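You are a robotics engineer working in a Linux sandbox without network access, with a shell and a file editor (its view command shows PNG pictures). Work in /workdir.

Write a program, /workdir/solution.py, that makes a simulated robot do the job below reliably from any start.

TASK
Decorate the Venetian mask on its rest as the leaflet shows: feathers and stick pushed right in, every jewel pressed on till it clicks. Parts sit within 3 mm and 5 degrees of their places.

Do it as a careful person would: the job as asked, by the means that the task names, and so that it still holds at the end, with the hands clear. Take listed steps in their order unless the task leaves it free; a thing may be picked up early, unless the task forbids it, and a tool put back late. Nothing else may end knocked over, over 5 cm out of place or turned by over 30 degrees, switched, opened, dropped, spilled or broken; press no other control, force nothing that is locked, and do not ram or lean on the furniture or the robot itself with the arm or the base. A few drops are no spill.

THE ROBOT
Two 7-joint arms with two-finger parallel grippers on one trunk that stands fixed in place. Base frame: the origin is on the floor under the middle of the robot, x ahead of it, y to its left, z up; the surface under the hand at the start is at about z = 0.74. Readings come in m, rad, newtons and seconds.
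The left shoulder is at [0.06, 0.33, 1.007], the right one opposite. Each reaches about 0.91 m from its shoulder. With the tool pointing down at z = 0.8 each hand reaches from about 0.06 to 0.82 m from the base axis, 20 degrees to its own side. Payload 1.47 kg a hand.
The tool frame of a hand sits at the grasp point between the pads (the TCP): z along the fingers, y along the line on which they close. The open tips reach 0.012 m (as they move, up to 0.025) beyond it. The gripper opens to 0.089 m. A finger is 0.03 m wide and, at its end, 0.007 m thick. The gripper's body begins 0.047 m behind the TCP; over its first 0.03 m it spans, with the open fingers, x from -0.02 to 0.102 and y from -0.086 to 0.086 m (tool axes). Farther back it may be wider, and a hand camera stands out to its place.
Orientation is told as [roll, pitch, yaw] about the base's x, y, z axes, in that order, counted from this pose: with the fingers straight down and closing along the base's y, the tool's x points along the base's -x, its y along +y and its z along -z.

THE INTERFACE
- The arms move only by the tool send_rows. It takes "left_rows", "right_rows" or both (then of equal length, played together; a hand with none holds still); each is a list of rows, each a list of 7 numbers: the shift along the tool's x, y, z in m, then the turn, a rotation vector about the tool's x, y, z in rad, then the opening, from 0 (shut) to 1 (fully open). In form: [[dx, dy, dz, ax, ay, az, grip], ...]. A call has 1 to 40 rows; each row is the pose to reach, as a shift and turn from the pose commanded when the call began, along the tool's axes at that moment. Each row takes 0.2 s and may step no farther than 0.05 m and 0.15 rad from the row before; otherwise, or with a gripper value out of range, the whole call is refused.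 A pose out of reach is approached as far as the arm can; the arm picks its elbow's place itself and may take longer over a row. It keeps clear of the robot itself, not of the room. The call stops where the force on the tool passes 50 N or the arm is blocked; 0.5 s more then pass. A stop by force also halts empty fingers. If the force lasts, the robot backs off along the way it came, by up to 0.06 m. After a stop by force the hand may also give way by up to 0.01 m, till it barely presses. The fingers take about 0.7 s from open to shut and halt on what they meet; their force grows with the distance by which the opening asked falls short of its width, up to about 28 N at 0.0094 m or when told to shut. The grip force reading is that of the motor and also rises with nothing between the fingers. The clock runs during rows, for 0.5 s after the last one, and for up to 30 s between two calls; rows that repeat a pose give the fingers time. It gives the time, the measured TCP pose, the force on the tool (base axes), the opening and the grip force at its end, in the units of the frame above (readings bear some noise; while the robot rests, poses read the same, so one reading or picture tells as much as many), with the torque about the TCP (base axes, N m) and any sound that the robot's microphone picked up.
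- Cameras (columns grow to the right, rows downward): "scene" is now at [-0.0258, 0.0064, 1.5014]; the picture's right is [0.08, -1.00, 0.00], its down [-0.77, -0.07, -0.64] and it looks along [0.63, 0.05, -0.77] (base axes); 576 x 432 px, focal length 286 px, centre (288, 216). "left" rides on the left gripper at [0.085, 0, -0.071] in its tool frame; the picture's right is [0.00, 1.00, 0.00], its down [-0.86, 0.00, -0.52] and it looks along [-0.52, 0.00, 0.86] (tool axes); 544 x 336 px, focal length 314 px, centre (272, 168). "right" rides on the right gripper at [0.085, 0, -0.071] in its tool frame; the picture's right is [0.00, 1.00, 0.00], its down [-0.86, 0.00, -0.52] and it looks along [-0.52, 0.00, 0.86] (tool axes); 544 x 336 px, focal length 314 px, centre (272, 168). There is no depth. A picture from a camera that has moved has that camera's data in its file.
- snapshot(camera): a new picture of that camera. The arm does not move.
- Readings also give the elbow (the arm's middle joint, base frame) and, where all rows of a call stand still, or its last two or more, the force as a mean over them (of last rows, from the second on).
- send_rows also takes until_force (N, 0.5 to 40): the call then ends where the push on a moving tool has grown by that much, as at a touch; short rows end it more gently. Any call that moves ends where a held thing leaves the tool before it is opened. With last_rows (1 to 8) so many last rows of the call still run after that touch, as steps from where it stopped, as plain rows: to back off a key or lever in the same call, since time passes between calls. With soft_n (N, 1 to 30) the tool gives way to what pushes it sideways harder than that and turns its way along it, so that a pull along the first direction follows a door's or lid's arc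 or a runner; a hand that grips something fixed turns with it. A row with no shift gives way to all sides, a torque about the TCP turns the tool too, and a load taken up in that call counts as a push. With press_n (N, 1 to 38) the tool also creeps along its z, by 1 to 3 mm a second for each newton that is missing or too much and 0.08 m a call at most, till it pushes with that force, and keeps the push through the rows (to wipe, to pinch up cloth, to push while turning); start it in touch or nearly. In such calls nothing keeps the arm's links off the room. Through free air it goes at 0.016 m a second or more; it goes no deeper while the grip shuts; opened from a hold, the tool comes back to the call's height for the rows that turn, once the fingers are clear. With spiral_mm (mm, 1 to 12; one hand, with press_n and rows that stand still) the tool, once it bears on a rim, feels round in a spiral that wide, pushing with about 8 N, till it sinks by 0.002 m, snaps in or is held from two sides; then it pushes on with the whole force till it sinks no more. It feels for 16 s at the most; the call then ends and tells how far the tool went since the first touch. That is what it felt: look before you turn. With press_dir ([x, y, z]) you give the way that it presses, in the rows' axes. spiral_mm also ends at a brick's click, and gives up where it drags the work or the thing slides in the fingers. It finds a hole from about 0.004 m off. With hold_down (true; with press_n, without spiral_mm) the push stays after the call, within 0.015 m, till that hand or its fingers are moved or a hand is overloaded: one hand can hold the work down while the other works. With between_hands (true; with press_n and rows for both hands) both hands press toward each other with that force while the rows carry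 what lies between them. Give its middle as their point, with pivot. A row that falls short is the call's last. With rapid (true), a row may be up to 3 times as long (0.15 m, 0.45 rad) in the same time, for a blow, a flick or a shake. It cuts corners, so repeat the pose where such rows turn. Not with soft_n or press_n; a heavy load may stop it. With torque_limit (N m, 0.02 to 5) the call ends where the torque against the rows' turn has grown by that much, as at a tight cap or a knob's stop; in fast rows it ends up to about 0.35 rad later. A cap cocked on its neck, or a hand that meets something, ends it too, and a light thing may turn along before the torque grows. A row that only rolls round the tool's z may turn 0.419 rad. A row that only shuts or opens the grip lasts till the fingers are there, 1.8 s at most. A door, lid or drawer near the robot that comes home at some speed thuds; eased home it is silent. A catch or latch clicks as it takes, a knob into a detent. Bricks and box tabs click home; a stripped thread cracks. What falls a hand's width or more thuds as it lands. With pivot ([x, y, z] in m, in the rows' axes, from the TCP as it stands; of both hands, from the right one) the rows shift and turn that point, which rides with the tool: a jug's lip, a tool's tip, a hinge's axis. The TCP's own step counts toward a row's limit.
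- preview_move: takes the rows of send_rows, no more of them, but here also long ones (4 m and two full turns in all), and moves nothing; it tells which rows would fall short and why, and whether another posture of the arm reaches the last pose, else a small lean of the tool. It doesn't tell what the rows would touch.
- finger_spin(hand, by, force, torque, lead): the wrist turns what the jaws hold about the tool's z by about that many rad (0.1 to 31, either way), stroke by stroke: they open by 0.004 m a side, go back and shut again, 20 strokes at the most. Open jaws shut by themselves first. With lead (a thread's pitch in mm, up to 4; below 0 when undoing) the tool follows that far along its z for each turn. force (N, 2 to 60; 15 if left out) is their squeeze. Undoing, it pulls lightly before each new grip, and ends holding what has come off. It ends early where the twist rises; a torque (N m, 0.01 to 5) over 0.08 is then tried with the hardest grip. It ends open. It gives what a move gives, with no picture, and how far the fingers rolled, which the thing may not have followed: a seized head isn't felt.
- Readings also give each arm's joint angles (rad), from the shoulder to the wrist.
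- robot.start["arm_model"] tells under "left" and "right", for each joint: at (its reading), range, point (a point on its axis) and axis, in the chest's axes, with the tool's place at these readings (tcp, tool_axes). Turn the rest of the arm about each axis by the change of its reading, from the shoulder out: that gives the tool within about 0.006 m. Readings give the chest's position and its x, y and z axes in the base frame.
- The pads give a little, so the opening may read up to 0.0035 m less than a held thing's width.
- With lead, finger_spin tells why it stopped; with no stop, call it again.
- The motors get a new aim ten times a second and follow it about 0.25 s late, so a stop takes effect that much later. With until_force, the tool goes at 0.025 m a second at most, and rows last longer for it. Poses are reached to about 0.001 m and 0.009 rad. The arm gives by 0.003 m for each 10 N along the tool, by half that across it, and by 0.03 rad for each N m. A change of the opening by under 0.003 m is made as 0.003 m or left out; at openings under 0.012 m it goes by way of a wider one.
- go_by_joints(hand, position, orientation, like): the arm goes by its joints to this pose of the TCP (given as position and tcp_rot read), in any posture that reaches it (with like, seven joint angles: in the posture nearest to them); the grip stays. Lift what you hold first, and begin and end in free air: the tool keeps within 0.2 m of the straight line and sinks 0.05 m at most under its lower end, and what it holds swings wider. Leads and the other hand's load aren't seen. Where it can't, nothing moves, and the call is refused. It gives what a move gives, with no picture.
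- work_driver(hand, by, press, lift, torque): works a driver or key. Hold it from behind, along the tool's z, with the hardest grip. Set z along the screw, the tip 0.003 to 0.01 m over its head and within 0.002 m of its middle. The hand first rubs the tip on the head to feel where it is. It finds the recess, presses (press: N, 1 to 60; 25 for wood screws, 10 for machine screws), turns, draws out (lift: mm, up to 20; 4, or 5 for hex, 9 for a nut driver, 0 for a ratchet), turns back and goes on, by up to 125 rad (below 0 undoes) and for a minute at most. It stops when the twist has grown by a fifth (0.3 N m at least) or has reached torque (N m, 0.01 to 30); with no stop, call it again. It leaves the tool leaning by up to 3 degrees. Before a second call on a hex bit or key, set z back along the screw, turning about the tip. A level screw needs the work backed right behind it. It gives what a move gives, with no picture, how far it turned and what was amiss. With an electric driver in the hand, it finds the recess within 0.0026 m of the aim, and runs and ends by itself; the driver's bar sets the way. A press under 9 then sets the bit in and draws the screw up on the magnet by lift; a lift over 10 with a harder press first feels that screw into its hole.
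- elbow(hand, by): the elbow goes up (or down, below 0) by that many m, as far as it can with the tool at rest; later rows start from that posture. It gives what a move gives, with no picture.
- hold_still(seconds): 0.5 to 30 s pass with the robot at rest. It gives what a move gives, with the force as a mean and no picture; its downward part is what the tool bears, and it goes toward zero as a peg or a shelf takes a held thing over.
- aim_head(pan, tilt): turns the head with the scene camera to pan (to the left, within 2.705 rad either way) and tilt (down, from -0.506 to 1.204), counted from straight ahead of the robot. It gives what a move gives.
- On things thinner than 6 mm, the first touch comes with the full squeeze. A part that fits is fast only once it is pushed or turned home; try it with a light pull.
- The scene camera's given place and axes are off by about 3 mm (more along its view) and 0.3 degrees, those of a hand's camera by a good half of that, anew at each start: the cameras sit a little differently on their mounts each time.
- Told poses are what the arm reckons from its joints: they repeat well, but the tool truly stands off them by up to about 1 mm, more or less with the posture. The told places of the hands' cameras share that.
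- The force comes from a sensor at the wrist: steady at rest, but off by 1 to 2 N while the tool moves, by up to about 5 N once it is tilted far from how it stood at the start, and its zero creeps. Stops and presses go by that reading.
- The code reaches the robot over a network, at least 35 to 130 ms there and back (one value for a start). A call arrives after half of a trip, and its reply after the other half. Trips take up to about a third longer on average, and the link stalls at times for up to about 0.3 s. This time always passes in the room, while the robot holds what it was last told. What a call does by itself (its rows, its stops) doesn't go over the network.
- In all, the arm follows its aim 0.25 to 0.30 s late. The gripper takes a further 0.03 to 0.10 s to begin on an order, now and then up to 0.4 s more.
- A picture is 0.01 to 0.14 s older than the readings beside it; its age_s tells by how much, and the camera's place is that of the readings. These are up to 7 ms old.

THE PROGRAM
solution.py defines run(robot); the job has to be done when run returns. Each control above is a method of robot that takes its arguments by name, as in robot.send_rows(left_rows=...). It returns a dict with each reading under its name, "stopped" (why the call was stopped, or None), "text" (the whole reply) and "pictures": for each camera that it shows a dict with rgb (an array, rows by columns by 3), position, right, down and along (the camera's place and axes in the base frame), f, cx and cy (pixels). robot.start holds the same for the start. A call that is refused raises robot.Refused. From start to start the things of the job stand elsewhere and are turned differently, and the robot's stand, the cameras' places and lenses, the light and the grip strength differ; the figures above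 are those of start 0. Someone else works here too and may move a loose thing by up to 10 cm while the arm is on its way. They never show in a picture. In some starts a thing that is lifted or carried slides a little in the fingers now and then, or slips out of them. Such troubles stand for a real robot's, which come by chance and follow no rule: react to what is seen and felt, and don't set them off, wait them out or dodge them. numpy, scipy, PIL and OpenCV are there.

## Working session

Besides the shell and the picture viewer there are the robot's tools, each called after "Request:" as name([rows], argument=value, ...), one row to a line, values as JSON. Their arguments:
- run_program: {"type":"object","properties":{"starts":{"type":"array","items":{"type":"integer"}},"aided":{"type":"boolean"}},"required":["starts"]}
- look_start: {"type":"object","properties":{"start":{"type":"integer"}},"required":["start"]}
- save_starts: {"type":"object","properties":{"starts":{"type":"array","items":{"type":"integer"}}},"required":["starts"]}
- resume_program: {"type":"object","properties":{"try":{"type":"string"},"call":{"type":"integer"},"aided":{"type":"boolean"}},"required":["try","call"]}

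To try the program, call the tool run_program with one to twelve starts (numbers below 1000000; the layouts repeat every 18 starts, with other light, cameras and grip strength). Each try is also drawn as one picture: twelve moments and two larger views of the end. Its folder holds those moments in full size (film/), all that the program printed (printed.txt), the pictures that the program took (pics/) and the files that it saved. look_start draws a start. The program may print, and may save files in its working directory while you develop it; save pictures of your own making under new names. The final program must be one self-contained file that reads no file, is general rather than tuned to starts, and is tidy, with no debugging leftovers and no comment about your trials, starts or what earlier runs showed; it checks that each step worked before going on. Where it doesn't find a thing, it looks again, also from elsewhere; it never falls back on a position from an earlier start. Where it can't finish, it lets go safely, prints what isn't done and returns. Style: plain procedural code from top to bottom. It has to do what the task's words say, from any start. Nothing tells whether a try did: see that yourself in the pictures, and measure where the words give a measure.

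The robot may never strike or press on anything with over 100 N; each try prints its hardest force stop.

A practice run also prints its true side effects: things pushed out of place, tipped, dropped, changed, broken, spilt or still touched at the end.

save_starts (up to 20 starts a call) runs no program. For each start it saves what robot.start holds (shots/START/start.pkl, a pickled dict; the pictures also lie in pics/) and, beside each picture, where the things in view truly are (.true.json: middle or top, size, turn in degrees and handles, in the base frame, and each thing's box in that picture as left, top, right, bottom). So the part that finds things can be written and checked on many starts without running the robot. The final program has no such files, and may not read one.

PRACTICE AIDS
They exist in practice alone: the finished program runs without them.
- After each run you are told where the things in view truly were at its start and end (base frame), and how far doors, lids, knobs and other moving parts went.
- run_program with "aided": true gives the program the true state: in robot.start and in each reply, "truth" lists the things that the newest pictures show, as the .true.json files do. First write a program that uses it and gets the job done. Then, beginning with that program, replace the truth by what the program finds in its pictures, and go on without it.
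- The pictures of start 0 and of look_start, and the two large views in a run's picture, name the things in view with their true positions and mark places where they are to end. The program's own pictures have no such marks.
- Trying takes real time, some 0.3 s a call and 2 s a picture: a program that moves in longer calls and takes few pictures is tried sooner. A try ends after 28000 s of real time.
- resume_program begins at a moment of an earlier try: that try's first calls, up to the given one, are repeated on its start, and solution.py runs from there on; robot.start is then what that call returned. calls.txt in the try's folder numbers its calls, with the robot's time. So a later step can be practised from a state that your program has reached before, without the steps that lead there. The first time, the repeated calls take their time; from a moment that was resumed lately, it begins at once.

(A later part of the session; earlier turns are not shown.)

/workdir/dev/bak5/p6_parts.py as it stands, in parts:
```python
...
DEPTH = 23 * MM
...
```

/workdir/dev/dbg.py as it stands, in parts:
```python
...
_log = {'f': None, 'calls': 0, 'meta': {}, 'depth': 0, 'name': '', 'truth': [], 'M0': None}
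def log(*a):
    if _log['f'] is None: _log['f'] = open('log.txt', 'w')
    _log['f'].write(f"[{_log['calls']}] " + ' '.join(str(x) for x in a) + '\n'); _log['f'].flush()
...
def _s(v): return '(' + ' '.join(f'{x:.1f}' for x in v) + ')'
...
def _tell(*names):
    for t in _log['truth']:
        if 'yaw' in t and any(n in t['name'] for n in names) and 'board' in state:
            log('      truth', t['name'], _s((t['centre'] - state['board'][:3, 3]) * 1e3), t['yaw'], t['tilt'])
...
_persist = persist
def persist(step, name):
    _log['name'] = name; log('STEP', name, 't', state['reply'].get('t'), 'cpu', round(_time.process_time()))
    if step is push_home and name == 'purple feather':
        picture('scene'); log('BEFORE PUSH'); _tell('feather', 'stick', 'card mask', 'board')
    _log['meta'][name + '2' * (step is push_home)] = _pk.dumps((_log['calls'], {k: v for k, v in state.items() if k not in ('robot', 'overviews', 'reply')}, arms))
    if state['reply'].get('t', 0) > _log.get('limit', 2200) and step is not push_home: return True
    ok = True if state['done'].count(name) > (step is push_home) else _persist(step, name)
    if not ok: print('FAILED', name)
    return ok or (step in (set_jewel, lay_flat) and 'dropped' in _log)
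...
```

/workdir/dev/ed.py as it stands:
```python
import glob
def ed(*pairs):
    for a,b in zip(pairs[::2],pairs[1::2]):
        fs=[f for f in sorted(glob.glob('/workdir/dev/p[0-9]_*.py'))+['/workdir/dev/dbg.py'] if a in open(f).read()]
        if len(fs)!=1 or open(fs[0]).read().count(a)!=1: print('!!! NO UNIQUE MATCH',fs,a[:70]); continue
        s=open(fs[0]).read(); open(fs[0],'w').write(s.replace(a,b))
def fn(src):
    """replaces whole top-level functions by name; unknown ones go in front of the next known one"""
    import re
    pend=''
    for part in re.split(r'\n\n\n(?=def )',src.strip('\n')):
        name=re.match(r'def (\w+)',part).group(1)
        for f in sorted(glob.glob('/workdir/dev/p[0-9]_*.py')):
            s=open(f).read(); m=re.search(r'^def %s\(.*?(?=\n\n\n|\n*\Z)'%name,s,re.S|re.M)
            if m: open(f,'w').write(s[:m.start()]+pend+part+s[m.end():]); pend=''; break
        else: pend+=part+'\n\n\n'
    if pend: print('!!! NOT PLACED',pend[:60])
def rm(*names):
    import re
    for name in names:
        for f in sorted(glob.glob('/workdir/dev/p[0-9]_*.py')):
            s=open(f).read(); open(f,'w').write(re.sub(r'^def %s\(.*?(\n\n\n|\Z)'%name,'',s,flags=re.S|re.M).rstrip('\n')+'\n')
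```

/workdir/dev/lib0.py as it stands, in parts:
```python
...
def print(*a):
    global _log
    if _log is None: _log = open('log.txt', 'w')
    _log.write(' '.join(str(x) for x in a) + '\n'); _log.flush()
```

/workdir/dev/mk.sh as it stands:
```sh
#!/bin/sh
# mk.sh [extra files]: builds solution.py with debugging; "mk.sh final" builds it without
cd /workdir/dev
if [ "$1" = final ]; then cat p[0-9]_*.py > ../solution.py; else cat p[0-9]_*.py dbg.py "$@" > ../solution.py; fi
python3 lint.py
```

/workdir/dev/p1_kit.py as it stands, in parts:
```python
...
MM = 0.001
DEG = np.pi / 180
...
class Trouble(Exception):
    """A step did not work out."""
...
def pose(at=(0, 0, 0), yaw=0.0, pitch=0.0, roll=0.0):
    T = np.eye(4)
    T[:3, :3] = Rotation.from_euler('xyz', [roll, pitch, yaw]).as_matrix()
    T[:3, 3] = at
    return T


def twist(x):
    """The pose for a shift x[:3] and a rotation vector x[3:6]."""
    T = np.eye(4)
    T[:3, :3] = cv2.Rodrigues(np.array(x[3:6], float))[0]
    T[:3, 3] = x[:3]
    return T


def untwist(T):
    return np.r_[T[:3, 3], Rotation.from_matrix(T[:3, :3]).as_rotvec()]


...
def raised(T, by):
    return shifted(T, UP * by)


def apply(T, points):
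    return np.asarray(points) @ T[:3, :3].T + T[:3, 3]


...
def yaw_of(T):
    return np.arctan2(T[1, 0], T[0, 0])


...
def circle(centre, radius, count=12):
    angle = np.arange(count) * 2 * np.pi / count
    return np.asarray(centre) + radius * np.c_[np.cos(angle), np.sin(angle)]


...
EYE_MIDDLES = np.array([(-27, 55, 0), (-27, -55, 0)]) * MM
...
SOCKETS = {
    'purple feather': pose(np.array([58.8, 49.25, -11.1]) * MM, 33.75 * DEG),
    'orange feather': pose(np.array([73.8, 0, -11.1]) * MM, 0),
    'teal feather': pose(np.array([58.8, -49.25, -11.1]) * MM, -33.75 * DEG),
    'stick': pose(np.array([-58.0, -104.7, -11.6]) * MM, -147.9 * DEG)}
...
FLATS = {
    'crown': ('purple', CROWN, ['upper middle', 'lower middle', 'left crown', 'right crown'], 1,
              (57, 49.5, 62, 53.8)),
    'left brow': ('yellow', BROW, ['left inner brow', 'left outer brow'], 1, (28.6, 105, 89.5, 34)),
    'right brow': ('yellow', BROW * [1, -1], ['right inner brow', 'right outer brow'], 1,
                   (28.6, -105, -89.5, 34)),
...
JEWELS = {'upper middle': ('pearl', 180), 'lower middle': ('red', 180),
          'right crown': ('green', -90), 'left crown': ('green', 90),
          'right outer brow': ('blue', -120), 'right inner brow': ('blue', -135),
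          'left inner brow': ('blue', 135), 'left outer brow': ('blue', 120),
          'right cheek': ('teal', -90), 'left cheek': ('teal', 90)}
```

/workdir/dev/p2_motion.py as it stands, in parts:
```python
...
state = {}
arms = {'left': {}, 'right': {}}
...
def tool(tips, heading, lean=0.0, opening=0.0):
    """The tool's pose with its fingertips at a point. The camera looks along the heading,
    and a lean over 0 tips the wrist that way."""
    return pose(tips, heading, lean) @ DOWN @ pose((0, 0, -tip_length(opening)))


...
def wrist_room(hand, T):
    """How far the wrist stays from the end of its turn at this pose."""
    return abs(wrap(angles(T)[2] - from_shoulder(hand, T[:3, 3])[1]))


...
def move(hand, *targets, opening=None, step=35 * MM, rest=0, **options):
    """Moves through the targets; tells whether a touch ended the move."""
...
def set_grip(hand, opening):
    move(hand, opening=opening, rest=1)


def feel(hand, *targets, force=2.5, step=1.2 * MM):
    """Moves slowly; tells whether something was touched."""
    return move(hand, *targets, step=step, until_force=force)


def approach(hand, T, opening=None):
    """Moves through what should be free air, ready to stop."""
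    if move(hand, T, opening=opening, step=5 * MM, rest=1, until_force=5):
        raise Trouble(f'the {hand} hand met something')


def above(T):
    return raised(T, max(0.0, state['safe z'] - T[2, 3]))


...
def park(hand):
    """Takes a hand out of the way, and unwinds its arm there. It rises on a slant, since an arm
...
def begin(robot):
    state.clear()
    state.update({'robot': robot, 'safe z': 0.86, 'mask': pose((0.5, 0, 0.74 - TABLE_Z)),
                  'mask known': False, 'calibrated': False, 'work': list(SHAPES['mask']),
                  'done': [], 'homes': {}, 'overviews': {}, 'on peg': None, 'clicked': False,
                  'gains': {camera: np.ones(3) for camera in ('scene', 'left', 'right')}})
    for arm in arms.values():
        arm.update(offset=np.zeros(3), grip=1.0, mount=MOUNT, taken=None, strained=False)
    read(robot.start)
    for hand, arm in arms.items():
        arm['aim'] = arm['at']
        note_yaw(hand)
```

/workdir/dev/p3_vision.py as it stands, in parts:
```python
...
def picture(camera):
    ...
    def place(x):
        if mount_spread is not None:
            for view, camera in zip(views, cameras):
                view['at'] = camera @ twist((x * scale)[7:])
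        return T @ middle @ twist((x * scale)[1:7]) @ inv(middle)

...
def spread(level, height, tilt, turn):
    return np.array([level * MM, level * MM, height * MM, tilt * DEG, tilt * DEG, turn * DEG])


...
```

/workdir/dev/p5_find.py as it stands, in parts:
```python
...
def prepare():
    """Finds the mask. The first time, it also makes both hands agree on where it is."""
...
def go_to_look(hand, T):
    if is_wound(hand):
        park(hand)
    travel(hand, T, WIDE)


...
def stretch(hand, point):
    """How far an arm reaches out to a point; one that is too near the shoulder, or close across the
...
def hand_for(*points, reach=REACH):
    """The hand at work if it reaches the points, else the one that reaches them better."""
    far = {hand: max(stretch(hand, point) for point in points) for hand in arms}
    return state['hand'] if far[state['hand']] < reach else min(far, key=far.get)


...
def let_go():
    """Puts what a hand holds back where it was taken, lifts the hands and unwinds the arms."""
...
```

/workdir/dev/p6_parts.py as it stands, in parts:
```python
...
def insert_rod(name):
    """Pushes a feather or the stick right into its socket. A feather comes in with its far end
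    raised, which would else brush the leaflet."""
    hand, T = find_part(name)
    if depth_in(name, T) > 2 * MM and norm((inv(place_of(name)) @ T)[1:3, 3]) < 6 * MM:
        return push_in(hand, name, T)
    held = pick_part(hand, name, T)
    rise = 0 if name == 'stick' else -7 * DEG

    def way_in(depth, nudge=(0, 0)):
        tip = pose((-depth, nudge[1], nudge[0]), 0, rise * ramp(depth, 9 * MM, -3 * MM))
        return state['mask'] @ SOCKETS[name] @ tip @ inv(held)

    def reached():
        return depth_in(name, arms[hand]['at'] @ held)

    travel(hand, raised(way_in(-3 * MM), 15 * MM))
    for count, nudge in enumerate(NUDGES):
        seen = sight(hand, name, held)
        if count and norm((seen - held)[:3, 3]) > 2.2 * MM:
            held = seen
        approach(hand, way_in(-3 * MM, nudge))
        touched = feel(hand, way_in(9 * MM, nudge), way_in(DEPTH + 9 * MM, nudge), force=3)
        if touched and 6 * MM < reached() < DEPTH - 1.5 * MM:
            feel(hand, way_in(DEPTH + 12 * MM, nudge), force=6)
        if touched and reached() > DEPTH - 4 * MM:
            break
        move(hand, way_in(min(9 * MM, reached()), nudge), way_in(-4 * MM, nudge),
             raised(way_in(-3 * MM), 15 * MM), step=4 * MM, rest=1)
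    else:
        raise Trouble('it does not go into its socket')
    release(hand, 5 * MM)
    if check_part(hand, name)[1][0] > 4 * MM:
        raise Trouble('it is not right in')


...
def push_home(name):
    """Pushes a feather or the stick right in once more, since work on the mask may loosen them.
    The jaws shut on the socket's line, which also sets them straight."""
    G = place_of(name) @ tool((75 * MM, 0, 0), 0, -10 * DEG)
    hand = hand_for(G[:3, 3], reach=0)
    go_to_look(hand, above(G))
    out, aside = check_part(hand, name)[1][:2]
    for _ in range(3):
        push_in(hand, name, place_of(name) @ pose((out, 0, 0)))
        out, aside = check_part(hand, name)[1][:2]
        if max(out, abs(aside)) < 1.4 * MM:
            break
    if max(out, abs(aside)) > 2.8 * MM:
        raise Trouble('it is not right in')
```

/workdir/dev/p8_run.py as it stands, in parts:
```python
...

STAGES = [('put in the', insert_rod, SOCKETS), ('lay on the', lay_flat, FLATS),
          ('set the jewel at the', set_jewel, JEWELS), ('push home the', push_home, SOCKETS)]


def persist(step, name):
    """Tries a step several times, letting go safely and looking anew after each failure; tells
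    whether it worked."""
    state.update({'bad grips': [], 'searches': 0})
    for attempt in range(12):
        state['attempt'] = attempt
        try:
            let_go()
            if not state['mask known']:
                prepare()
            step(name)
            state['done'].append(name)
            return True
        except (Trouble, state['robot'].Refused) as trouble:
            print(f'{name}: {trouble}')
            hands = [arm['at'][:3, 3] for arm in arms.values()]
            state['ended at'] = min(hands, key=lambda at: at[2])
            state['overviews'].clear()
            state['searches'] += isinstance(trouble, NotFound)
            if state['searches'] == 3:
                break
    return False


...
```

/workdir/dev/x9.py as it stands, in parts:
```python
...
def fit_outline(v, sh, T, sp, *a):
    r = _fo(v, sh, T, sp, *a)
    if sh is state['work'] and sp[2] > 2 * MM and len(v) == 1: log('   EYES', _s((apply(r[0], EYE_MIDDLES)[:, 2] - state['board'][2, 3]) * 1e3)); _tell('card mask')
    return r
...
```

```bash
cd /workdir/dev
cat > e20.py <<'E'
from ed import *
fn('''
def slide_mask(hand):
    """Slides the mask back to its seat under two fingertips, and rubs it round there."""
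    fingers = tool((-12 * MM, 0, 0), np.pi, 0, 40 * MM)
    start = state['mask'] @ fingers
    approach(hand, raised(start, 18 * MM), 40 * MM)
    feel(hand, start)
    move(hand, rest=4, press_n=5)
    way = untwist(inv(start) @ state['board'] @ fingers)
    end = arms[hand]['aim'] @ twist(way * min(1.0, 12 * MM / (norm(way[:3]) + 1e-9)))
    turn = np.arctan2(way[1], way[0]) + state['slides']
    rub = [end @ pose(yaw=turn) @ pose((x, y, 0), -turn) for x, y in circle((0, 0), 3.5 * MM)]
    move(hand, end, *rub, rub[0], end, step=MM, rest=2, press_n=5)
    state['slides'] += 1
    state['shaken'][:] = SOCKETS


def seat_mask():
    """Makes sure that the mask lies down on its rest, and does not ride on the two bosses that fill
    its eyes."""
    hand, level = hand_for(state['mask'][:3, 3]), state['board'][2, 3]
    for _ in range(6):
        go_to_look(hand, state['mask'] @ tool((0, 0, 90 * MM), np.pi))
        M, share = fit_outline([picture(hand)], state['work'], state['mask'], spread(6, 3, 3, 2),
                               (16, 8, 4, 2, 2))
        if share < 0.6:
            state['mask known'] = False
            raise Trouble('the mask is not where it was')
        state['mask'] = pose((*M[:2, 3], level), yaw_of(M))
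        if apply(M, EYE_MIDDLES)[:, 2].max() < level + 2.2 * MM:
            break
        slide_mask(hand)
    else:
        raise Trouble('the mask does not go back on its rest')
    if norm((state['mask'] - state['board'])[:3, 3]) > 2.5 * MM:  # The board has been moved.
        state['board'] = state['mask']


def run(robot):
    begin(robot)
    seat, undone = ('seat the', lambda _: seat_mask(), ['mask']), []
    for words, step, names in (('put in the', insert_rod, SOCKETS), seat,
                               ('push in again the', insert_rod, state['shaken']),
                               ('lay on the', lay_flat, FLATS),
                               ('set the jewel at the', set_jewel, JEWELS), seat,
                               ('push home the', push_home, SOCKETS)):
        for _ in range(0 if undone else 2):  # A part may come free once the others are in place.
            names = [name for name in names if not persist(step, name)]
        undone += [f'{words} {name}' for name in names]
    with suppress(Trouble, robot.Refused):
        let_go()
        for hand in arms:
            park(hand)
    print('Not done: ' + '; '.join(undone) if undone else 'The mask is decorated.')
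''')
ed("""STAGES = [('put in the', insert_rod, SOCKETS), ('lay on the', lay_flat, FLATS),
          ('set the jewel at the', set_jewel, JEWELS), ('push home the', push_home, SOCKETS)]


""","",
"""            if not state['mask known']:
                prepare()""","""            if not state['mask known'] or attempt % 4 == 3:
                prepare()""",
"""'done': [], 'homes': {}, 'overviews': {}, 'on peg': None, 'clicked': False,
""","""'done': [], 'homes': {}, 'overviews': {}, 'on peg': None, 'clicked': False,
                  'slides': 0, 'shaken': [],
""",
"""    raised, which would else brush the leaflet.\"\"\"""","""    raised, which would else brush the leaflet. It is aimed a little high, since one that comes in
    low wedges and levers the mask off its rest.\"\"\"""",
"""    rise = 0 if name == 'stick' else -7 * DEG
""","""    rise, high = (0, 0) if name == 'stick' else (-7 * DEG, 0.4 * MM)
""",
"""tip = pose((-depth, nudge[1], nudge[0]), 0,""","""tip = pose((-depth, nudge[1], nudge[0] + high), 0,""",
"""        if touched and 6 * MM < reached() < DEPTH - 1.5 * MM:
            feel(hand, way_in(DEPTH + 12 * MM, nudge), force=6)
        if touched and reached() > DEPTH - 4 * MM:
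            break
""","""        if touched and reached() > DEPTH - 4 * MM:
            break
""",
"""        raise Trouble('it does not go into its socket')
""","""        raise Trouble('it does not go into its socket')
    if reached() < DEPTH - 1.5 * MM:
        feel(hand, way_in(DEPTH + 10 * MM, nudge), force=6)
""",
"""    hand = hand_for(G[:3, 3], reach=0)
    go_to_look(hand, above(G))""","""    hand = min(arms, key=lambda h: stretch(h, G[:3, 3]) + 0.1 * (wrist_room(h, G) < 15 * DEG))
    go_to_look(hand, above(G))""",
"ok = True if state['done'].count(name) > (step is push_home) else _persist(step, name)","ok = _persist(step, name)")
E
python3 e20.py; cat p8_run.py; sed -n '/^def insert_rod/,/^def lay_flat/p' p6_parts.py; grep -n "'done'" p*.py
```

```text
# ---------------------------------------------------------------- the job

def persist(step, name):
    """Tries a step several times, letting go safely and looking anew after each failure; tells
    whether it worked."""
    state.update({'bad grips': [], 'searches': 0})
    for attempt in range(12):
        state['attempt'] = attempt
        try:
            let_go()
            if not state['mask known'] or attempt % 4 == 3:
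                prepare()
            step(name)
            state['done'].append(name)
            return True
        except (Trouble, state['robot'].Refused) as trouble:
            print(f'{name}: {trouble}')
            hands = [arm['at'][:3, 3] for arm in arms.values()]
            state['ended at'] = min(hands, key=lambda at: at[2])
            state['overviews'].clear()
            state['searches'] += isinstance(trouble, NotFound)
            if state['searches'] == 3:
                break
    return False


def run(robot):
    begin(robot)
    seat, undone = ('seat the', lambda _: seat_mask(), ['mask']), []
    for words, step, names in (('put in the', insert_rod, SOCKETS), seat,
                               ('push in again the', insert_rod, state['shaken']),
                               ('lay on the', lay_flat, FLATS),
                               ('set the jewel at the', set_jewel, JEWELS), seat,
                               ('push home the', push_home, SOCKETS)):
        for _ in range(0 if undone else 2):  # A part may come free once the others are in place.
            names = [name for name in names if not persist(step, name)]
        undone += [f'{words} {name}' for name in names]
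    with suppress(Trouble, robot.Refused):
        let_go()
        for hand in arms:
            park(hand)
    print('Not done: ' + '; '.join(undone) if undone else 'The mask is decorated.')
def insert_rod(name):
    """Pushes a feather or the stick right into its socket. A feather comes in with its far end
    raised, which would else brush the leaflet. It is aimed a little high, since one that comes in
    low wedges and levers the mask off its rest."""
    hand, T = find_part(name)
    if depth_in(name, T) > 2 * MM and norm((inv(place_of(name)) @ T)[1:3, 3]) < 6 * MM:
        return push_in(hand, name, T)
    held = pick_part(hand, name, T)
    rise, high = (0, 0) if name == 'stick' else (-7 * DEG, 0.4 * MM)

    def way_in(depth, nudge=(0, 0)):
        tip = pose((-depth, nudge[1], nudge[0] + high), 0, rise * ramp(depth, 9 * MM, -3 * MM))
        return state['mask'] @ SOCKETS[name] @ tip @ inv(held)

    def reached():
        return depth_in(name, arms[hand]['at'] @ held)

    travel(hand, raised(way_in(-3 * MM), 15 * MM))
    for count, nudge in enumerate(NUDGES):
        seen = sight(hand, name, held)
        if count and norm((seen - held)[:3, 3]) > 2.2 * MM:
            held = seen
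        approach(hand, way_in(-3 * MM, nudge))
        touched = feel(hand, way_in(9 * MM, nudge), way_in(DEPTH + 9 * MM, nudge), force=3)
        if touched and reached() > DEPTH - 4 * MM:
            break
        move(hand, way_in(min(9 * MM, reached()), nudge), way_in(-4 * MM, nudge),
             raised(way_in(-3 * MM), 15 * MM), step=4 * MM, rest=1)
    else:
        raise Trouble('it does not go into its socket')
    if reached() < DEPTH - 1.5 * MM:
        feel(hand, way_in(DEPTH + 10 * MM, nudge), force=6)
    release(hand, 5 * MM)
    if check_part(hand, name)[1][0] > 4 * MM:
        raise Trouble('it is not right in')


def lay_flat(name):
p2_motion.py:196:                  'done': [], 'homes': {}, 'overviews': {}, 'on peg': None, 'clicked': False,
p4_jewelvision.py:20:            + [(place_of(name), FLATS[name][1]) for name in FLATS if name in state['done']])
p4_jewelvision.py:45:    return [apply(state['mask'], PEGS[peg]) for peg in JEWELS if peg in state['done']]
p7_jewels.py:243:    side = 1 if peg == 'upper middle' and 'lower middle' in state['done'] else -1
p8_run.py:16:            state['done'].append(name)
```

```bash
cd /workdir/dev; cat > e21.py <<'E'
from ed import *
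fn('''
def slide_mask(hand):
    """Slides the mask to its seat under two fingertips, and on in a small circle round it."""
    fingers = tool((-12 * MM, 0, 0), np.pi, 0, 40 * MM)
    start = state['mask'] @ fingers
    approach(hand, raised(start, 18 * MM), 40 * MM)
    feel(hand, start)
    move(hand, rest=4, press_n=5)
    way = untwist(inv(start) @ state['board'] @ fingers)
    end = arms[hand]['aim'] @ twist(way * 12 * MM / max(norm(way[:3]), 12 * MM))
    turns = np.arctan2(way[1], way[0]) + np.arange(0, 361, 30) * DEG
    ring = [end @ pose(np.array([np.cos(turn), np.sin(turn), 0]) * 3.5 * MM) for turn in turns]
    state['shaken'][:] = SOCKETS
    move(hand, end, *ring, end, step=MM, rest=2, press_n=5)
''')
ed("""            if not state['mask known'] or attempt % 4 == 3:
                prepare()""","""            if not state['mask known']:
                prepare()
            elif attempt % 4 == 3:
                seat_mask()""",
"""'done': [], 'homes': {}, 'overviews': {}, 'on peg': None, 'clicked': False,
                  'slides': 0, 'shaken': [],
                  'gains'""","""'done': [], 'shaken': [], 'homes': {}, 'overviews': {}, 'on peg': None,
                  'clicked': False,
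                  'gains'""",
"('seat the', lambda","('check the seat of the', lambda",
"""def run(robot):
    begin(robot)
    seat,""","""def run(robot):
    \"\"\"Goes through the stages. Sliding the mask back onto its rest, if that is needed, shakes the
    feathers and the stick out a little.\"\"\"
    begin(robot)
    seat,""")
E
python3 e21.py
cat > x10.py <<'E'

_rng = np.random.default_rng(5)
def unseat(dx, dy, dyaw, z=8, width=4):
    hand = hand_for(state['mask'][:3, 3], reach=0)
    G = state['mask'] @ tool((18.8 * MM, 0, z * MM), np.pi, 0, width * MM)
    go_to_look(hand, above(G)); approach(hand, raised(G, 12 * MM), (width + 10) * MM); feel(hand, G); set_grip(hand, 0)
    at = arms[hand]['aim']
    up = raised(at, 6 * MM); far = pose(up[:3, 3] + np.array([dx, dy, 0]) * MM, dyaw * DEG) @ pose(-up[:3, 3]) @ up
    feel(hand, up, force=8); feel(hand, far, force=6); feel(hand, raised(far, -4 * MM), force=2)
    set_grip(hand, (width + 10) * MM); move(hand, above(arms[hand]['aim']), step=8 * MM)
def provoke(*a, **k):
    log('UNSEAT', *a)
    try: unseat(*a, **k)
    except Trouble as t: log('unseat trouble', t)
_fo = fit_outline
def fit_outline(v, sh, T, sp, *a):
    r = _fo(v, sh, T, sp, *a)
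    if sh is state['work'] and sp[2] > 2 * MM and len(v) == 1: log('   EYES', _s((apply(r[0], EYE_MIDDLES)[:, 2] - state['board'][2, 3]) * 1e3)); _tell('card mask', 'feather', 'stick')
    return r
def rnd(lo=0, hi=360):
    a = _rng.uniform(lo, hi) * DEG; r = _rng.uniform(3, 7); return round(r * np.cos(a), 1), round(r * np.sin(a), 1), round(_rng.normal() * 1.5, 1)
_p2 = persist
def persist(step, name):
    global _rng
    if step is insert_rod and name == 'purple feather' and not state['calibrated']:
        _rng = np.random.default_rng(int(state['robot'].start['pictures']['scene']['rgb'].sum()))
        _log['mode'] = int(_rng.integers(3)); log('MODE', _log['mode'])
        prepare()
        for _ in range(4):
            provoke(*rnd(120, 270))
            try: seat_mask(); log('SEATED')
            except Trouble as t: log('seat trouble', t); prepare()
        state['shaken'].clear()
    if name == ['orange feather', 'stick', 'mask'][_log['mode']] and 'p1' not in _log:
        _log['p1'] = 1; provoke(*rnd())
    if name == ['left frill', 'upper middle', 'left brow'][_log['mode']] and 'p2' not in _log:
        _log['p2'] = 1; provoke(*rnd(), z=9.5)
    if name == 'mask' and 'left cheek' in state['done'] and 'p3' not in _log:
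        _p2(step, name); _log['p3'] = 1; provoke(*rnd(), z=10, width=18)
    return _p2(step, name)
_log['limit'] = 3000
E
./mk.sh x10.py; awk 'length>100' p*.py; sed -n '/^def begin/,$p' p2_motion.py
```

```text
1903 lines
def begin(robot):
    state.clear()
    state.update({'robot': robot, 'safe z': 0.86, 'mask': pose((0.5, 0, 0.74 - TABLE_Z)),
                  'mask known': False, 'calibrated': False, 'work': list(SHAPES['mask']),
                  'done': [], 'shaken': [], 'homes': {}, 'overviews': {}, 'on peg': None,
                  'clicked': False,
                  'gains': {camera: np.ones(3) for camera in ('scene', 'left', 'right')}})
    for arm in arms.values():
        arm.update(offset=np.zeros(3), grip=1.0, mount=MOUNT, taken=None, strained=False)
    read(robot.start)
    for hand, arm in arms.items():
        arm['aim'] = arm['at']
        note_yaw(hand)
```

Request:
run_program(starts=[337,342,343,346,347,350,356,358], aided=true)

```text
start 337: the program ran to its end; ended at 909 s after 464 calls; force stops 0; side effects: sm plume purple is still touched; sm plume orange is still touched; picture: runs/048_start337/film.png
truly, at the start (base frame, m): lilac crown middle [0.563, 0.41, 0.761], turned -90.0 degrees; pink petal middle [0.566, 0.278, 0.761], turned -90.0 degrees; left yellow brow middle [0.444, 0.415, 0.761], turned -90.0 degrees; left pink frill middle [0.466, 0.285, 0.761], turned -90.0 degrees; right yellow brow middle [0.428, -0.255, 0.761], turned -90.0 degrees; right pink frill middle [0.426, -0.125, 0.761], turned -90.0 degrees; purple feather middle [0.606, -0.198, 0.765], turned -180.0 degrees; orange feather middle [0.552, -0.255, 0.765], turned -180.0 degrees; teal feather middle [0.498, -0.198, 0.765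], turned -180.0 degrees; gold stick middle [0.333, -0.231, 0.765], turned -180.0 degrees; red jewel middle [0.363, 0.142, 0.758], turned -90.0 degrees; white pearl stud middle [0.289, 0.072, 0.758], turned -118.0 degrees; green jewel middle [0.363, 0.187, 0.757], turned -90.0 degrees; green jewel middle [0.296, 0.193, 0.757], turned -68.0 degrees; blue jewel middle [0.363, 0.232, 0.757], turned -90.0 degrees; blue jewel middle [0.399, 0.295, 0.757], turned 70.0 degrees
truly, at the end (base frame, m): lilac crown middle [0.563, 0.41, 0.761], turned -90.0 degrees; pink petal middle [0.566, 0.278, 0.761], turned -90.0 degrees; left yellow brow middle [0.444, 0.415, 0.761], turned -90.0 degrees; left pink frill middle [0.466, 0.285, 0.761], turned -90.0 degrees; right yellow brow middle [0.418, -0.25, 0.759], turned -116.0 degrees; right pink frill middle [0.426, -0.125, 0.761], turned -90.0 degrees; purple feather middle [0.194, -0.326, 0.743], turned 120.0 degrees; orange feather middle [0.184, -0.263, 0.745], turned 104.0 degrees; gold stick middle [0.37, -0.069, 0.761], turned -39.0 degrees; red jewel middle [0.363, 0.142, 0.758], turned -90.0 degrees; red tape gun middle [0.487, -0.686, 0.769], turned 10.0 degrees; brown carton left bottom flap middle [0.408, -0.86, 0.748], turned to 0.0 degrees (shut 90.0, open 0.0); folded teal t-shirt middle [0.61, -0.481, 0.771], turned -73.0 degrees; brown carton front bottom flap middle [0.405, -0.895, 0.742], turned to 0.0 degrees (shut 90.0, open 0.0); brown carton left wall middle [0.493, -0.86, 0.748], turned to 2.0 degrees (shut 90.0, open 0.0); folded teal t-shirt middle [0.623, -0.451, 0.75], turned -91.0 degrees
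truly, parts that move: brown carton left bottom flap turns from 90 (shut) to 0 (open) degrees: 0 at the start, 0 to 0 on the way, 0 at the end; brown carton front bottom flap turns from 90 (shut) to 0 (open) degrees: 0 at the start, 0 to 0 on the way, 0 at the end; brown carton left wall turns from 90 (shut) to 0 (open) degrees: 2 at the start, 2 to 2 on the way, 2 at the end
teal feather: it was not found
teal feather: it was not found
stick: it slipped out of the fingers
stick: the mask is not where it was
stick: the mask is not in sight
stick: the mask is not in sight
stick: the mask is not in sight
FAILED stick
stick: the mask is not in sight
stick: the mask is not in sight
stick: the mask is not in sight
FAILED stick
Not done: push in again the stick; lay on the crown; lay on the left brow; lay on the righ

start 342: the program crashed; ended at 16 s after 6 calls; force stops 0; side effects: none; picture: runs/048_start342/film.png
truly, at the start (base frame, m): lilac crown middle [0.563, 0.46, 0.761], turned -90.0 degrees; pink petal middle [0.566, 0.328, 0.761], turned -90.0 degrees; left yellow brow middle [0.444, 0.465, 0.761], turned -90.0 degrees; left pink frill middle [0.466, 0.335, 0.761], turned -90.0 degrees; right yellow brow middle [0.428, -0.205, 0.761], turned -90.0 degrees; right pink frill middle [0.426, -0.075, 0.761], turned -90.0 degrees; purple feather middle [0.606, -0.148, 0.765], turned -180.0 degrees; orange feather middle [0.552, -0.205, 0.765], turned -180.0 degrees; teal feather middle [0.498, -0.148, 0.765], turned -180.0 degrees; gold stick middle [0.333, -0.181, 0.765], turned -180.0 degrees; red jewel middle [0.363, 0.192, 0.758], turned -90.0 degrees; green jewel middle [0.363, 0.237, 0.757], turned -90.0 degrees; blue jewel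 middle [0.363, 0.282, 0.757], turned -90.0 degrees; blue jewel middle [0.363, 0.327, 0.757], turned -90.0 degrees; teal jewel middle [0.37, 0.399, 0.757], turned 135.0 degrees; card mask middle [0.477, 0.13, 0.774], turned -90.0 degrees
truly, at the end (base frame, m): lilac crown middle [0.563, 0.46, 0.761], turned -90.0 degrees; pink petal middle [0.566, 0.328, 0.761], turned -90.0 degrees; left yellow brow middle [0.444, 0.465, 0.761], turned -90.0 degrees; left pink frill middle [0.466, 0.335, 0.761], turned -90.0 degrees; right yellow brow middle [0.428, -0.205, 0.761], turned -90.0 degrees; right pink frill middle [0.426, -0.075, 0.761], turned -90.0 degrees; purple feather middle [0.606, -0.148, 0.765], turned -180.0 degrees; orange feather middle [0.552, -0.205, 0.765], turned -180.0 degrees; teal feather middle [0.498, -0.148, 0.765], turned -180.0 degrees; gold stick middle [0.333, -0.181, 0.765], turned -180.0 degrees; red jewel middle [0.363, 0.192, 0.758], turned -90.0 degrees; green jewel middle [0.363, 0.237, 0.757], turned -90.0 degrees; card mask middle [0.477, 0.13, 0.774], turned -90.0 degrees; mask work board middle [0.458, 0.13, 0.758], turned -90.0 degrees; red tape gun middle [0.487, -0.636, 0.769], turned 10.0 degrees; mask leaflet middle [0.784, 0.237, 0.873], turned -93.0 degrees
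Traceback (most recent call last):
  File "solution.py", line 1855, in run
    _run(Spy(robot))
    ~~~~^^^^^^^^^^^^
  File "solution.py", line 1778, in run
    names = [name for name in names if not persist(step, name)]
                                           ~~~~~~~^^^^^^^^^^^^
  File "solution.py", line 1889, in persist
    prepare()
    ~~~~~~~^^
  File "solution.py", line 974, in prepare
    by_left, by_right = calibrate('left'), calibrate('right')
                        ~~~~~~~~~^^^^^^^^
  File "solution.py", line 1825, in w
    r = f(*a, **k); show(r, *a, **k); return r
  File "solution.py", line 913, in calibrate
    raise Trouble('the mask is not where it was seen')
<run_path>.Trouble: the mask is not where it was seen

start 343: the program ran to its end; ended at 1068 s after 554 calls; force stops 0; side effects: none; picture: runs/048_start343/film.png
truly, at the start (base frame, m): lilac crown middle [0.513, 0.26, 0.761], turned -90.0 degrees; pink petal middle [0.516, 0.128, 0.761], turned -90.0 degrees; left yellow brow middle [0.394, 0.265, 0.761], turned -90.0 degrees; left pink frill middle [0.416, 0.135, 0.761], turned -90.0 degrees; right yellow brow middle [0.378, -0.405, 0.761], turned -90.0 degrees; right pink frill middle [0.376, -0.275, 0.761], turned -90.0 degrees; purple feather middle [0.556, -0.348, 0.765], turned -180.0 degrees; orange feather middle [0.502, -0.405, 0.765], turned -180.0 degrees; teal feather middle [0.448, -0.348, 0.765], turned -180.0 degrees; gold stick middle [0.283, -0.381, 0.765], turned -180.0 degrees; card mask middle [0.427, -0.07, 0.774], turned -90.0 degrees; mask work board middle [0.408, -0.07, 0.758], turned -90.0 degrees; mask leaflet middle [0.794, 0.026, 0.873], turned -102.0 degrees
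truly, at the end (base frame, m): lilac crown middle [0.513, 0.26, 0.761], turned -90.0 degrees; pink petal middle [0.516, 0.129, 0.761], turned -90.0 degrees; left yellow brow middle [0.394, 0.265, 0.761], turned -90.0 degrees; left pink frill middle [0.416, 0.135, 0.761], turned -90.0 degrees; right yellow brow middle [0.378, -0.405, 0.761], turned -90.0 degrees; right pink frill middle [0.376, -0.275, 0.761], turned -90.0 degrees; purple feather middle [0.529, 0.009, 0.764], turned -56.0 degrees; orange feather middle [0.553, -0.07, 0.764], turned -91.0 degrees; teal feather middle [0.537, -0.149, 0.762], turned -121.0 degrees; gold stick middle [0.324, -0.202, 0.762], turned 122.0 degrees; green jewel middle [0.313, 0.037, 0.757], turned -90.0 degrees; green jewel middle [0.215, 0.021, 0.746], turned 153.0 degrees; blue jewel middle [0.313, 0.082, 0.757], turned -90.0 degrees; blue jewel middle [0.313, 0.127, 0.757], turned -90.0 degrees; blue jewel middle [0.268, 0.127, 0.757], turned -90.0 degrees; teal jewel middle [0.302, 0.165, 0.757], turned 163.0 degrees
stick: the mask is not where it was
teal feather: it was not found
teal feather: it was not found
teal feather: it was not found
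FAILED teal feather
teal feather: it was not found
teal feather: it was not found
teal feather: it was not found
FAILED teal feather
Not done: push in again the teal feather; lay on the crown; lay on the left brow; lay on t

start 346: the program ran to its end; ended at 1217 s after 559 calls; force stops 0; side effects: sm mask tipped; sm plume orange on the floor; shirt pile was pushed out of place; picture: runs/048_start346/film.png
truly, at the start (base frame, m): lilac crown middle [0.563, 0.41, 0.761], turned -90.0 degrees; pink petal middle [0.566, 0.278, 0.761], turned -90.0 degrees; left yellow brow middle [0.444, 0.415, 0.761], turned -90.0 degrees; left pink frill middle [0.466, 0.285, 0.761], turned -90.0 degrees; right yellow brow middle [0.428, -0.255, 0.761], turned -90.0 degrees; right pink frill middle [0.426, -0.125, 0.761], turned -90.0 degrees; purple feather middle [0.606, -0.198, 0.765], turned -180.0 degrees; orange feather middle [0.552, -0.255, 0.765], turned -180.0 degrees; teal feather middle [0.498, -0.198, 0.765], turned -180.0 degrees; gold stick middle [0.333, -0.231, 0.765], turned -180.0 degrees; red jewel middle [0.363, 0.142, 0.758], turned -90.0 degrees; green jewel middle [0.363, 0.187, 0.757], turned -90.0 degrees; blue jewel middle [0.353, 0.219, 0.757], turned 131.0 degrees; card mask middle [0.477, 0.08, 0.774], turned -90.0 degrees; mask work board middle [0.458, 0.08, 0.758], turned -90.0 degrees
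truly, at the end (base frame, m): lilac crown middle [0.563, 0.411, 0.761], turned -90.0 degrees; pink petal middle [0.567, 0.279, 0.761], turned -90.0 degrees; left yellow brow middle [0.444, 0.415, 0.761], turned -90.0 degrees; left pink frill middle [0.467, 0.285, 0.761], turned -90.0 degrees; right yellow brow middle [0.477, -0.278, 0.76], turned 13.0 degrees; right pink frill middle [0.43, -0.125, 0.761], turned -90.0 degrees; purple feather middle [0.663, 0.05, 0.786], turned 119.0 degrees; orange feather middle [0.361, -0.055, 0.003], turned -29.0 degrees; teal feather middle [0.518, 0.114, 0.806], turned -173.0 degrees; gold stick middle [0.373, -0.05, 0.786], turned -50.0 degrees; red jewel middle [0.365, 0.141, 0.758], turned -90.0 degrees; white pearl stud middle [0.275, -0.031, 0.747], turned 51.0 degrees; red tape gun middle [0.487, -0.686, 0.769], turned 10.0 degrees; brown carton left bottom flap middle [0.408, -0.86, 0.748], turned to 0.0 degrees (shut 90.0, open 0.0); brown carton front bottom flap middle [0.405, -0.895, 0.742], turned to 0.0 degrees (shut 90.0, open 0.0); folded teal t-shirt middle [0.624, -0.507, 0.771], turned -61.0 degrees
truly, parts that move: brown carton left wall turns from 90 (shut) to 0 (open) degrees: 2 at the start, 2 to 2 on the way, 2 at the end; brown carton left bottom flap turns from 90 (shut) to 0 (open) degrees: 0 at the start, 0 to 0 on the way, 0 at the end; brown carton front bottom flap turns from 90 (shut) to 0 (open) degrees: 0 at the start, 0 to 0 on the way, 0 at the end
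orange feather: the mask is not where it was
orange feather: it was not found
orange feather: it was not found
orange feather: it was not found
FAILED orange feather
stick: the mask is not where it was
stick: the mask is not where it was
stick: the mask is not where it was
stick: the mask is not where it was
stick: the mask is not where it was
stick: the mask is not where it was
stick: the mask is not where it was
stick: the mask is not where it was
stick: the mask is not where it was
stick: the mask is not where it was
stick: the mask is not where it was
stick: the mask is not where it was
FAILED stick
orange feather: the mask is not where it was
orange feather: the mask is not where it was
orange feather: the mask is not where it was
orange feather: the mask is not where it was
orange feather: the mask is not where it was
orange feather: the mask is not where it was
orange feather: the mask is not where it was
orange feather: the mask is not where it was
orange feather: the mask is not where it was
orange feather: the mask is not where it was
orange feather: the mask is not where it was
orange feather: the mask is not where it was
FAILED orange feather
stick: the mask is not where it was
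stick: the mask is not where it was
stick: the mask is not where it was
stick: the mask is not where it was
stick: the mask is not where it was
stick: the mask is not where it was
stick: the mask is not where it was
stick: the mask is not where it was
stick: the mask is not where it was
stick: the mask is not where it was
stick: the mask is not where it was
stick: the mask is not where it was
FAILED stick
Not done: push in again the orange feather; push in again the stick; lay on the crown; lay

start 347: the program ran to its end; ended at 1498 s after 769 calls; force stops 0; side effects: none; picture: runs/048_start347/film.png
truly, at the start (base frame, m): lilac crown middle [0.663, 0.36, 0.761], turned -90.0 degrees; pink petal middle [0.666, 0.228, 0.761], turned -90.0 degrees; left yellow brow middle [0.544, 0.365, 0.761], turned -90.0 degrees; left pink frill middle [0.566, 0.235, 0.761], turned -90.0 degrees; right yellow brow middle [0.528, -0.305, 0.761], turned -90.0 degrees; right pink frill middle [0.526, -0.175, 0.761], turned -90.0 degrees; purple feather middle [0.706, -0.248, 0.765], turned -180.0 degrees; orange feather middle [0.652, -0.305, 0.765], turned -180.0 degrees; teal feather middle [0.598, -0.248, 0.765], turned -180.0 degrees; gold stick middle [0.433, -0.281, 0.765], turned -180.0 degrees; red jewel middle [0.463, 0.092, 0.758], turned -90.0 degrees; white pearl stud middle [0.452, 0.315, 0.758], turned 90.0 degrees; green jewel middle [0.463, 0.137, 0.757], turned -90.0 degrees; green jewel middle [0.418, 0.137, 0.757], turned -90.0 degrees; blue jewel middle [0.463, 0.182, 0.757], turned -90.0 degrees; blue jewel middle [0.369, 0.177, 0.746], turned -32.0 degrees
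truly, at the end (base frame, m): lilac crown middle [0.62, 0.029, 0.779], turned -90.0 degrees; pink petal middle [0.605, 0.03, 0.783], turned -90.0 degrees; left yellow brow middle [0.581, 0.096, 0.779], turned -90.0 degrees; left pink frill middle [0.535, 0.128, 0.779], turned -89.0 degrees; right yellow brow middle [0.582, -0.038, 0.779], turned -90.0 degrees; right pink frill middle [0.537, -0.07, 0.779], turned -91.0 degrees; purple feather middle [0.678, 0.107, 0.763], turned -56.0 degrees; orange feather middle [0.703, 0.03, 0.763], turned -90.0 degrees; teal feather middle [0.679, -0.048, 0.763], turned -124.0 degrees; gold stick middle [0.474, -0.104, 0.762], turned 121.0 degrees; red tape gun middle [0.587, -0.736, 0.769], turned 10.0 degrees
left frill: the mask is not where it was
The mask is decorated.

start 350: the program ran to its end; ended at 582 s after 319 calls; force stops 0; side effects: sm plume teal on the floor; sm plume orange is still touched; picture: runs/048_start350/film.png
truly, at the start (base frame, m): lilac crown middle [0.613, 0.36, 0.761], turned -90.0 degrees; pink petal middle [0.616, 0.228, 0.761], turned -90.0 degrees; left yellow brow middle [0.494, 0.365, 0.761], turned -90.0 degrees; left pink frill middle [0.516, 0.235, 0.761], turned -90.0 degrees; right yellow brow middle [0.478, -0.305, 0.761], turned -90.0 degrees; right pink frill middle [0.476, -0.175, 0.761], turned -90.0 degrees; purple feather middle [0.656, -0.248, 0.765], turned -180.0 degrees; orange feather middle [0.602, -0.305, 0.765], turned -180.0 degrees; teal feather middle [0.548, -0.248, 0.765], turned -180.0 degrees; gold stick middle [0.383, -0.281, 0.765], turned -180.0 degrees; red jewel middle [0.413, 0.092, 0.758], turned -90.0 degrees;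 white pearl stud middle [0.382, 0.038, 0.758], turned -109.0 degrees; green jewel middle [0.413, 0.137, 0.757], turned -90.0 degrees; green jewel middle [0.372, 0.114, 0.757], turned -102.0 degrees; blue jewel middle [0.413, 0.182, 0.757], turned -90.0 degrees; blue jewel middle [0.368, 0.182, 0.757], turned -90.0 degrees
truly, at the end (base frame, m): lilac crown middle [0.613, 0.36, 0.761], turned -90.0 degrees; pink petal middle [0.616, 0.228, 0.761], turned -90.0 degrees; left yellow brow middle [0.494, 0.365, 0.761], turned -90.0 degrees; left pink frill middle [0.516, 0.235, 0.761], turned -90.0 degrees; right yellow brow middle [0.466, -0.293, 0.759], turned -137.0 degrees; right pink frill middle [0.476, -0.175, 0.761], turned -90.0 degrees; purple feather middle [0.217, -0.338, 0.734], turned 130.0 degrees; orange feather middle [0.185, -0.256, 0.743], turned 94.0 degrees; teal feather middle [0.378, -0.193, 0.003], turned -157.0 degrees; gold stick middle [0.416, -0.107, 0.762], turned -55.0 degrees; red tape gun middle [0.537, -0.736, 0.769], turned 10.0 degrees; card mask middle [0.316, -0.249, 0.761], turned 93.0 degrees; brown carton left bottom flap middle [0.458, -0.91, 0.748], turned to 0.0 degrees (shut 90.0, open 0.0); folded teal t-shirt middle [0.662, -0.527, 0.771], turned -74.0 degrees
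truly, parts that move: brown carton left bottom flap turns from 90 (shut) to 0 (open) degrees: 0 at the start, 0 to 0 on the way, 0 at the end
stick: the mask is not where it was
stick: it slipped out of the fingers
stick: the mask is not in sight
stick: the mask is not in sight
stick: the mask is not in sight
FAILED stick
stick: the mask is not in sight
stick: the mask is not in sight
stick: the mask is not in sight
FAILED stick
Not done: push in again the stick; lay on the crown; lay on the left brow; lay on the righ

start 356: the program ran to its end; ended at 1244 s after 591 calls; force stops 0; side effects: sm mask tipped; picture: runs/048_start356/film.png
truly, at the start (base frame, m): lilac crown middle [0.563, 0.41, 0.761], turned -90.0 degrees; pink petal middle [0.566, 0.278, 0.761], turned -90.0 degrees; left yellow brow middle [0.444, 0.415, 0.761], turned -90.0 degrees; left pink frill middle [0.466, 0.285, 0.761], turned -90.0 degrees; right yellow brow middle [0.428, -0.255, 0.761], turned -90.0 degrees; right pink frill middle [0.426, -0.125, 0.761], turned -90.0 degrees; purple feather middle [0.606, -0.198, 0.765], turned 180.0 degrees; orange feather middle [0.552, -0.255, 0.765], turned 180.0 degrees; teal feather middle [0.498, -0.198, 0.765], turned 180.0 degrees; gold stick middle [0.333, -0.231, 0.765], turned -180.0 degrees; red jewel middle [0.343, 0.13, 0.758], turned 126.0 degrees; green jewel middle [0.363, 0.187, 0.757], turned -90.0 degrees; green jewel middle [0.318, 0.187, 0.757], turned -90.0 degrees; blue jewel middle [0.363, 0.232, 0.757], turned -90.0 degrees; blue jewel middle [0.377, 0.311, 0.757], turned -96.0 degrees; teal jewel middle [0.367, 0.384, 0.757], turned 9.0 degrees
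truly, at the end (base frame, m): lilac crown middle [0.563, 0.41, 0.761], turned -90.0 degrees; pink petal middle [0.566, 0.278, 0.761], turned -90.0 degrees; left yellow brow middle [0.444, 0.415, 0.761], turned -90.0 degrees; left pink frill middle [0.466, 0.285, 0.761], turned -90.0 degrees; right yellow brow middle [0.456, -0.253, 0.761], turned -48.0 degrees; right pink frill middle [0.426, -0.125, 0.761], turned -90.0 degrees; purple feather middle [0.694, -0.246, 0.743], turned -152.0 degrees; orange feather middle [0.295, -0.354, 0.751], turned 129.0 degrees; teal feather middle [0.879, 0.635, 0.743], turned 12.0 degrees; gold stick middle [0.374, -0.049, 0.789], turned 102.0 degrees; red tape gun middle [0.487, -0.686, 0.769], turned 10.0 degrees; brown carton left bottom flap middle [0.408, -0.86, 0.748], turned to 0.0 degrees (shut 90.0, open 0.0); folded teal t-shirt middle [0.611, -0.479, 0.771], turned -73.0 degrees; brown carton front bottom flap middle [0.404, -0.895, 0.742], turned to 0.0 degrees (shut 90.0, open 0.0); brown carton left wall middle [0.493, -0.86, 0.748], turned to 2.0 degrees (shut 90.0, open 0.0); folded teal t-shirt middle [0.623, -0.451, 0.75], turned -91.0 degrees
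truly, parts that move: brown carton left bottom flap turns from 90 (shut) to 0 (open) degrees: 0 at the start, 0 to 0 on the way, 0 at the end; brown carton front bottom flap turns from 90 (shut) to 0 (open) degrees: 0 at the start, 0 to 0 on the way, 0 at the end; brown carton left wall turns from 90 (shut) to 0 (open) degrees: 2 at the start, 2 to 2 on the way, 2 at the end
stick: the mask is not where it was
purple feather: it was not found
purple feather: it was not found
purple feather: it was not found
FAILED purple feather
stick: the mask is not where it was
stick: the mask is not where it was
stick: the mask is not where it was
stick: the mask is not where it was
stick: the mask is not where it was
stick: the mask is not where it was
stick: the mask is not where it was
stick: the mask is not where it was
stick: the mask is not where it was
stick: the mask is not where it was
stick: the mask is not where it was
stick: the mask is not where it was
FAILED stick
purple feather: the mask is not where it was
purple feather: the mask is not where it was
purple feather: the mask is not where it was
purple feather: the mask is not where it was
purple feather: the mask is not where it was
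purple feather: the mask is not where it was
purple feather: the mask is not where it was
purple feather: the mask is not where it was
purple feather: the mask is not where it was
purple feather: the mask is not where it was
purple feather: the mask is not where it was
purple feather: the mask is not where it was
FAILED purple feather
stick: the mask is not where it was
stick: the mask is not where it was
stick: the mask is not where it was
stick: the mask is not where it was
stick: the mask is not where it was
stick: the mask is not where it was
stick: the mask is not where it was
stick: the mask is not where it was
stick: the mask is not where it was
stick: the mask is not where it was
stick: the mask is not where it was
stick: the mask is not where it was
FAILED stick
Not done: push in again the purple feather; push in again the stick; lay on the crown; lay

start 358: the program ran to its end; ended at 1649 s after 836 calls; force stops 0; side effects: none; picture: runs/048_start358/film.png
truly, at the start (base frame, m): lilac crown middle [0.513, 0.26, 0.761], turned -90.0 degrees; pink petal middle [0.516, 0.128, 0.761], turned -90.0 degrees; left yellow brow middle [0.394, 0.265, 0.761], turned -90.0 degrees; left pink frill middle [0.416, 0.135, 0.761], turned -90.0 degrees; right yellow brow middle [0.378, -0.405, 0.761], turned -90.0 degrees; right pink frill middle [0.376, -0.275, 0.761], turned -90.0 degrees; purple feather middle [0.556, -0.348, 0.765], turned -180.0 degrees; orange feather middle [0.502, -0.405, 0.765], turned -180.0 degrees; teal feather middle [0.448, -0.348, 0.765], turned -180.0 degrees; gold stick middle [0.283, -0.381, 0.765], turned -180.0 degrees; card mask middle [0.427, -0.07, 0.774], turned -90.0 degrees; mask work board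 middle [0.408, -0.07, 0.758], turned -90.0 degrees; mask leaflet middle [0.73, -0.121, 0.873], turned -89.0 degrees
truly, at the end (base frame, m): lilac crown middle [0.47, -0.07, 0.779], turned -90.0 degrees; pink petal middle [0.455, -0.07, 0.783], turned -90.0 degrees; left yellow brow middle [0.43, -0.003, 0.779], turned -90.0 degrees; left pink frill middle [0.385, 0.029, 0.779], turned -89.0 degrees; right yellow brow middle [0.43, -0.137, 0.779], turned -90.0 degrees; right pink frill middle [0.386, -0.169, 0.779], turned -91.0 degrees; purple feather middle [0.528, 0.008, 0.763], turned -56.0 degrees; orange feather middle [0.552, -0.071, 0.763], turned -91.0 degrees; teal feather middle [0.528, -0.148, 0.763], turned -124.0 degrees; gold stick middle [0.323, -0.203, 0.762], turned 122.0 degrees; folded teal t-shirt middle [0.563, -0.604, 0.771], turned -89.0 degrees; red tape gun middle [0.437, -0.836, 0.769], turned 10.0 degrees; folded teal t-shirt middle [0.573, -0.6, 0.75], turned -91.0 degrees
orange feather: the mask is not where it was
left frill: the mask is not where it was
right inner brow: the jewel has been moved
The mask is decorated.
```

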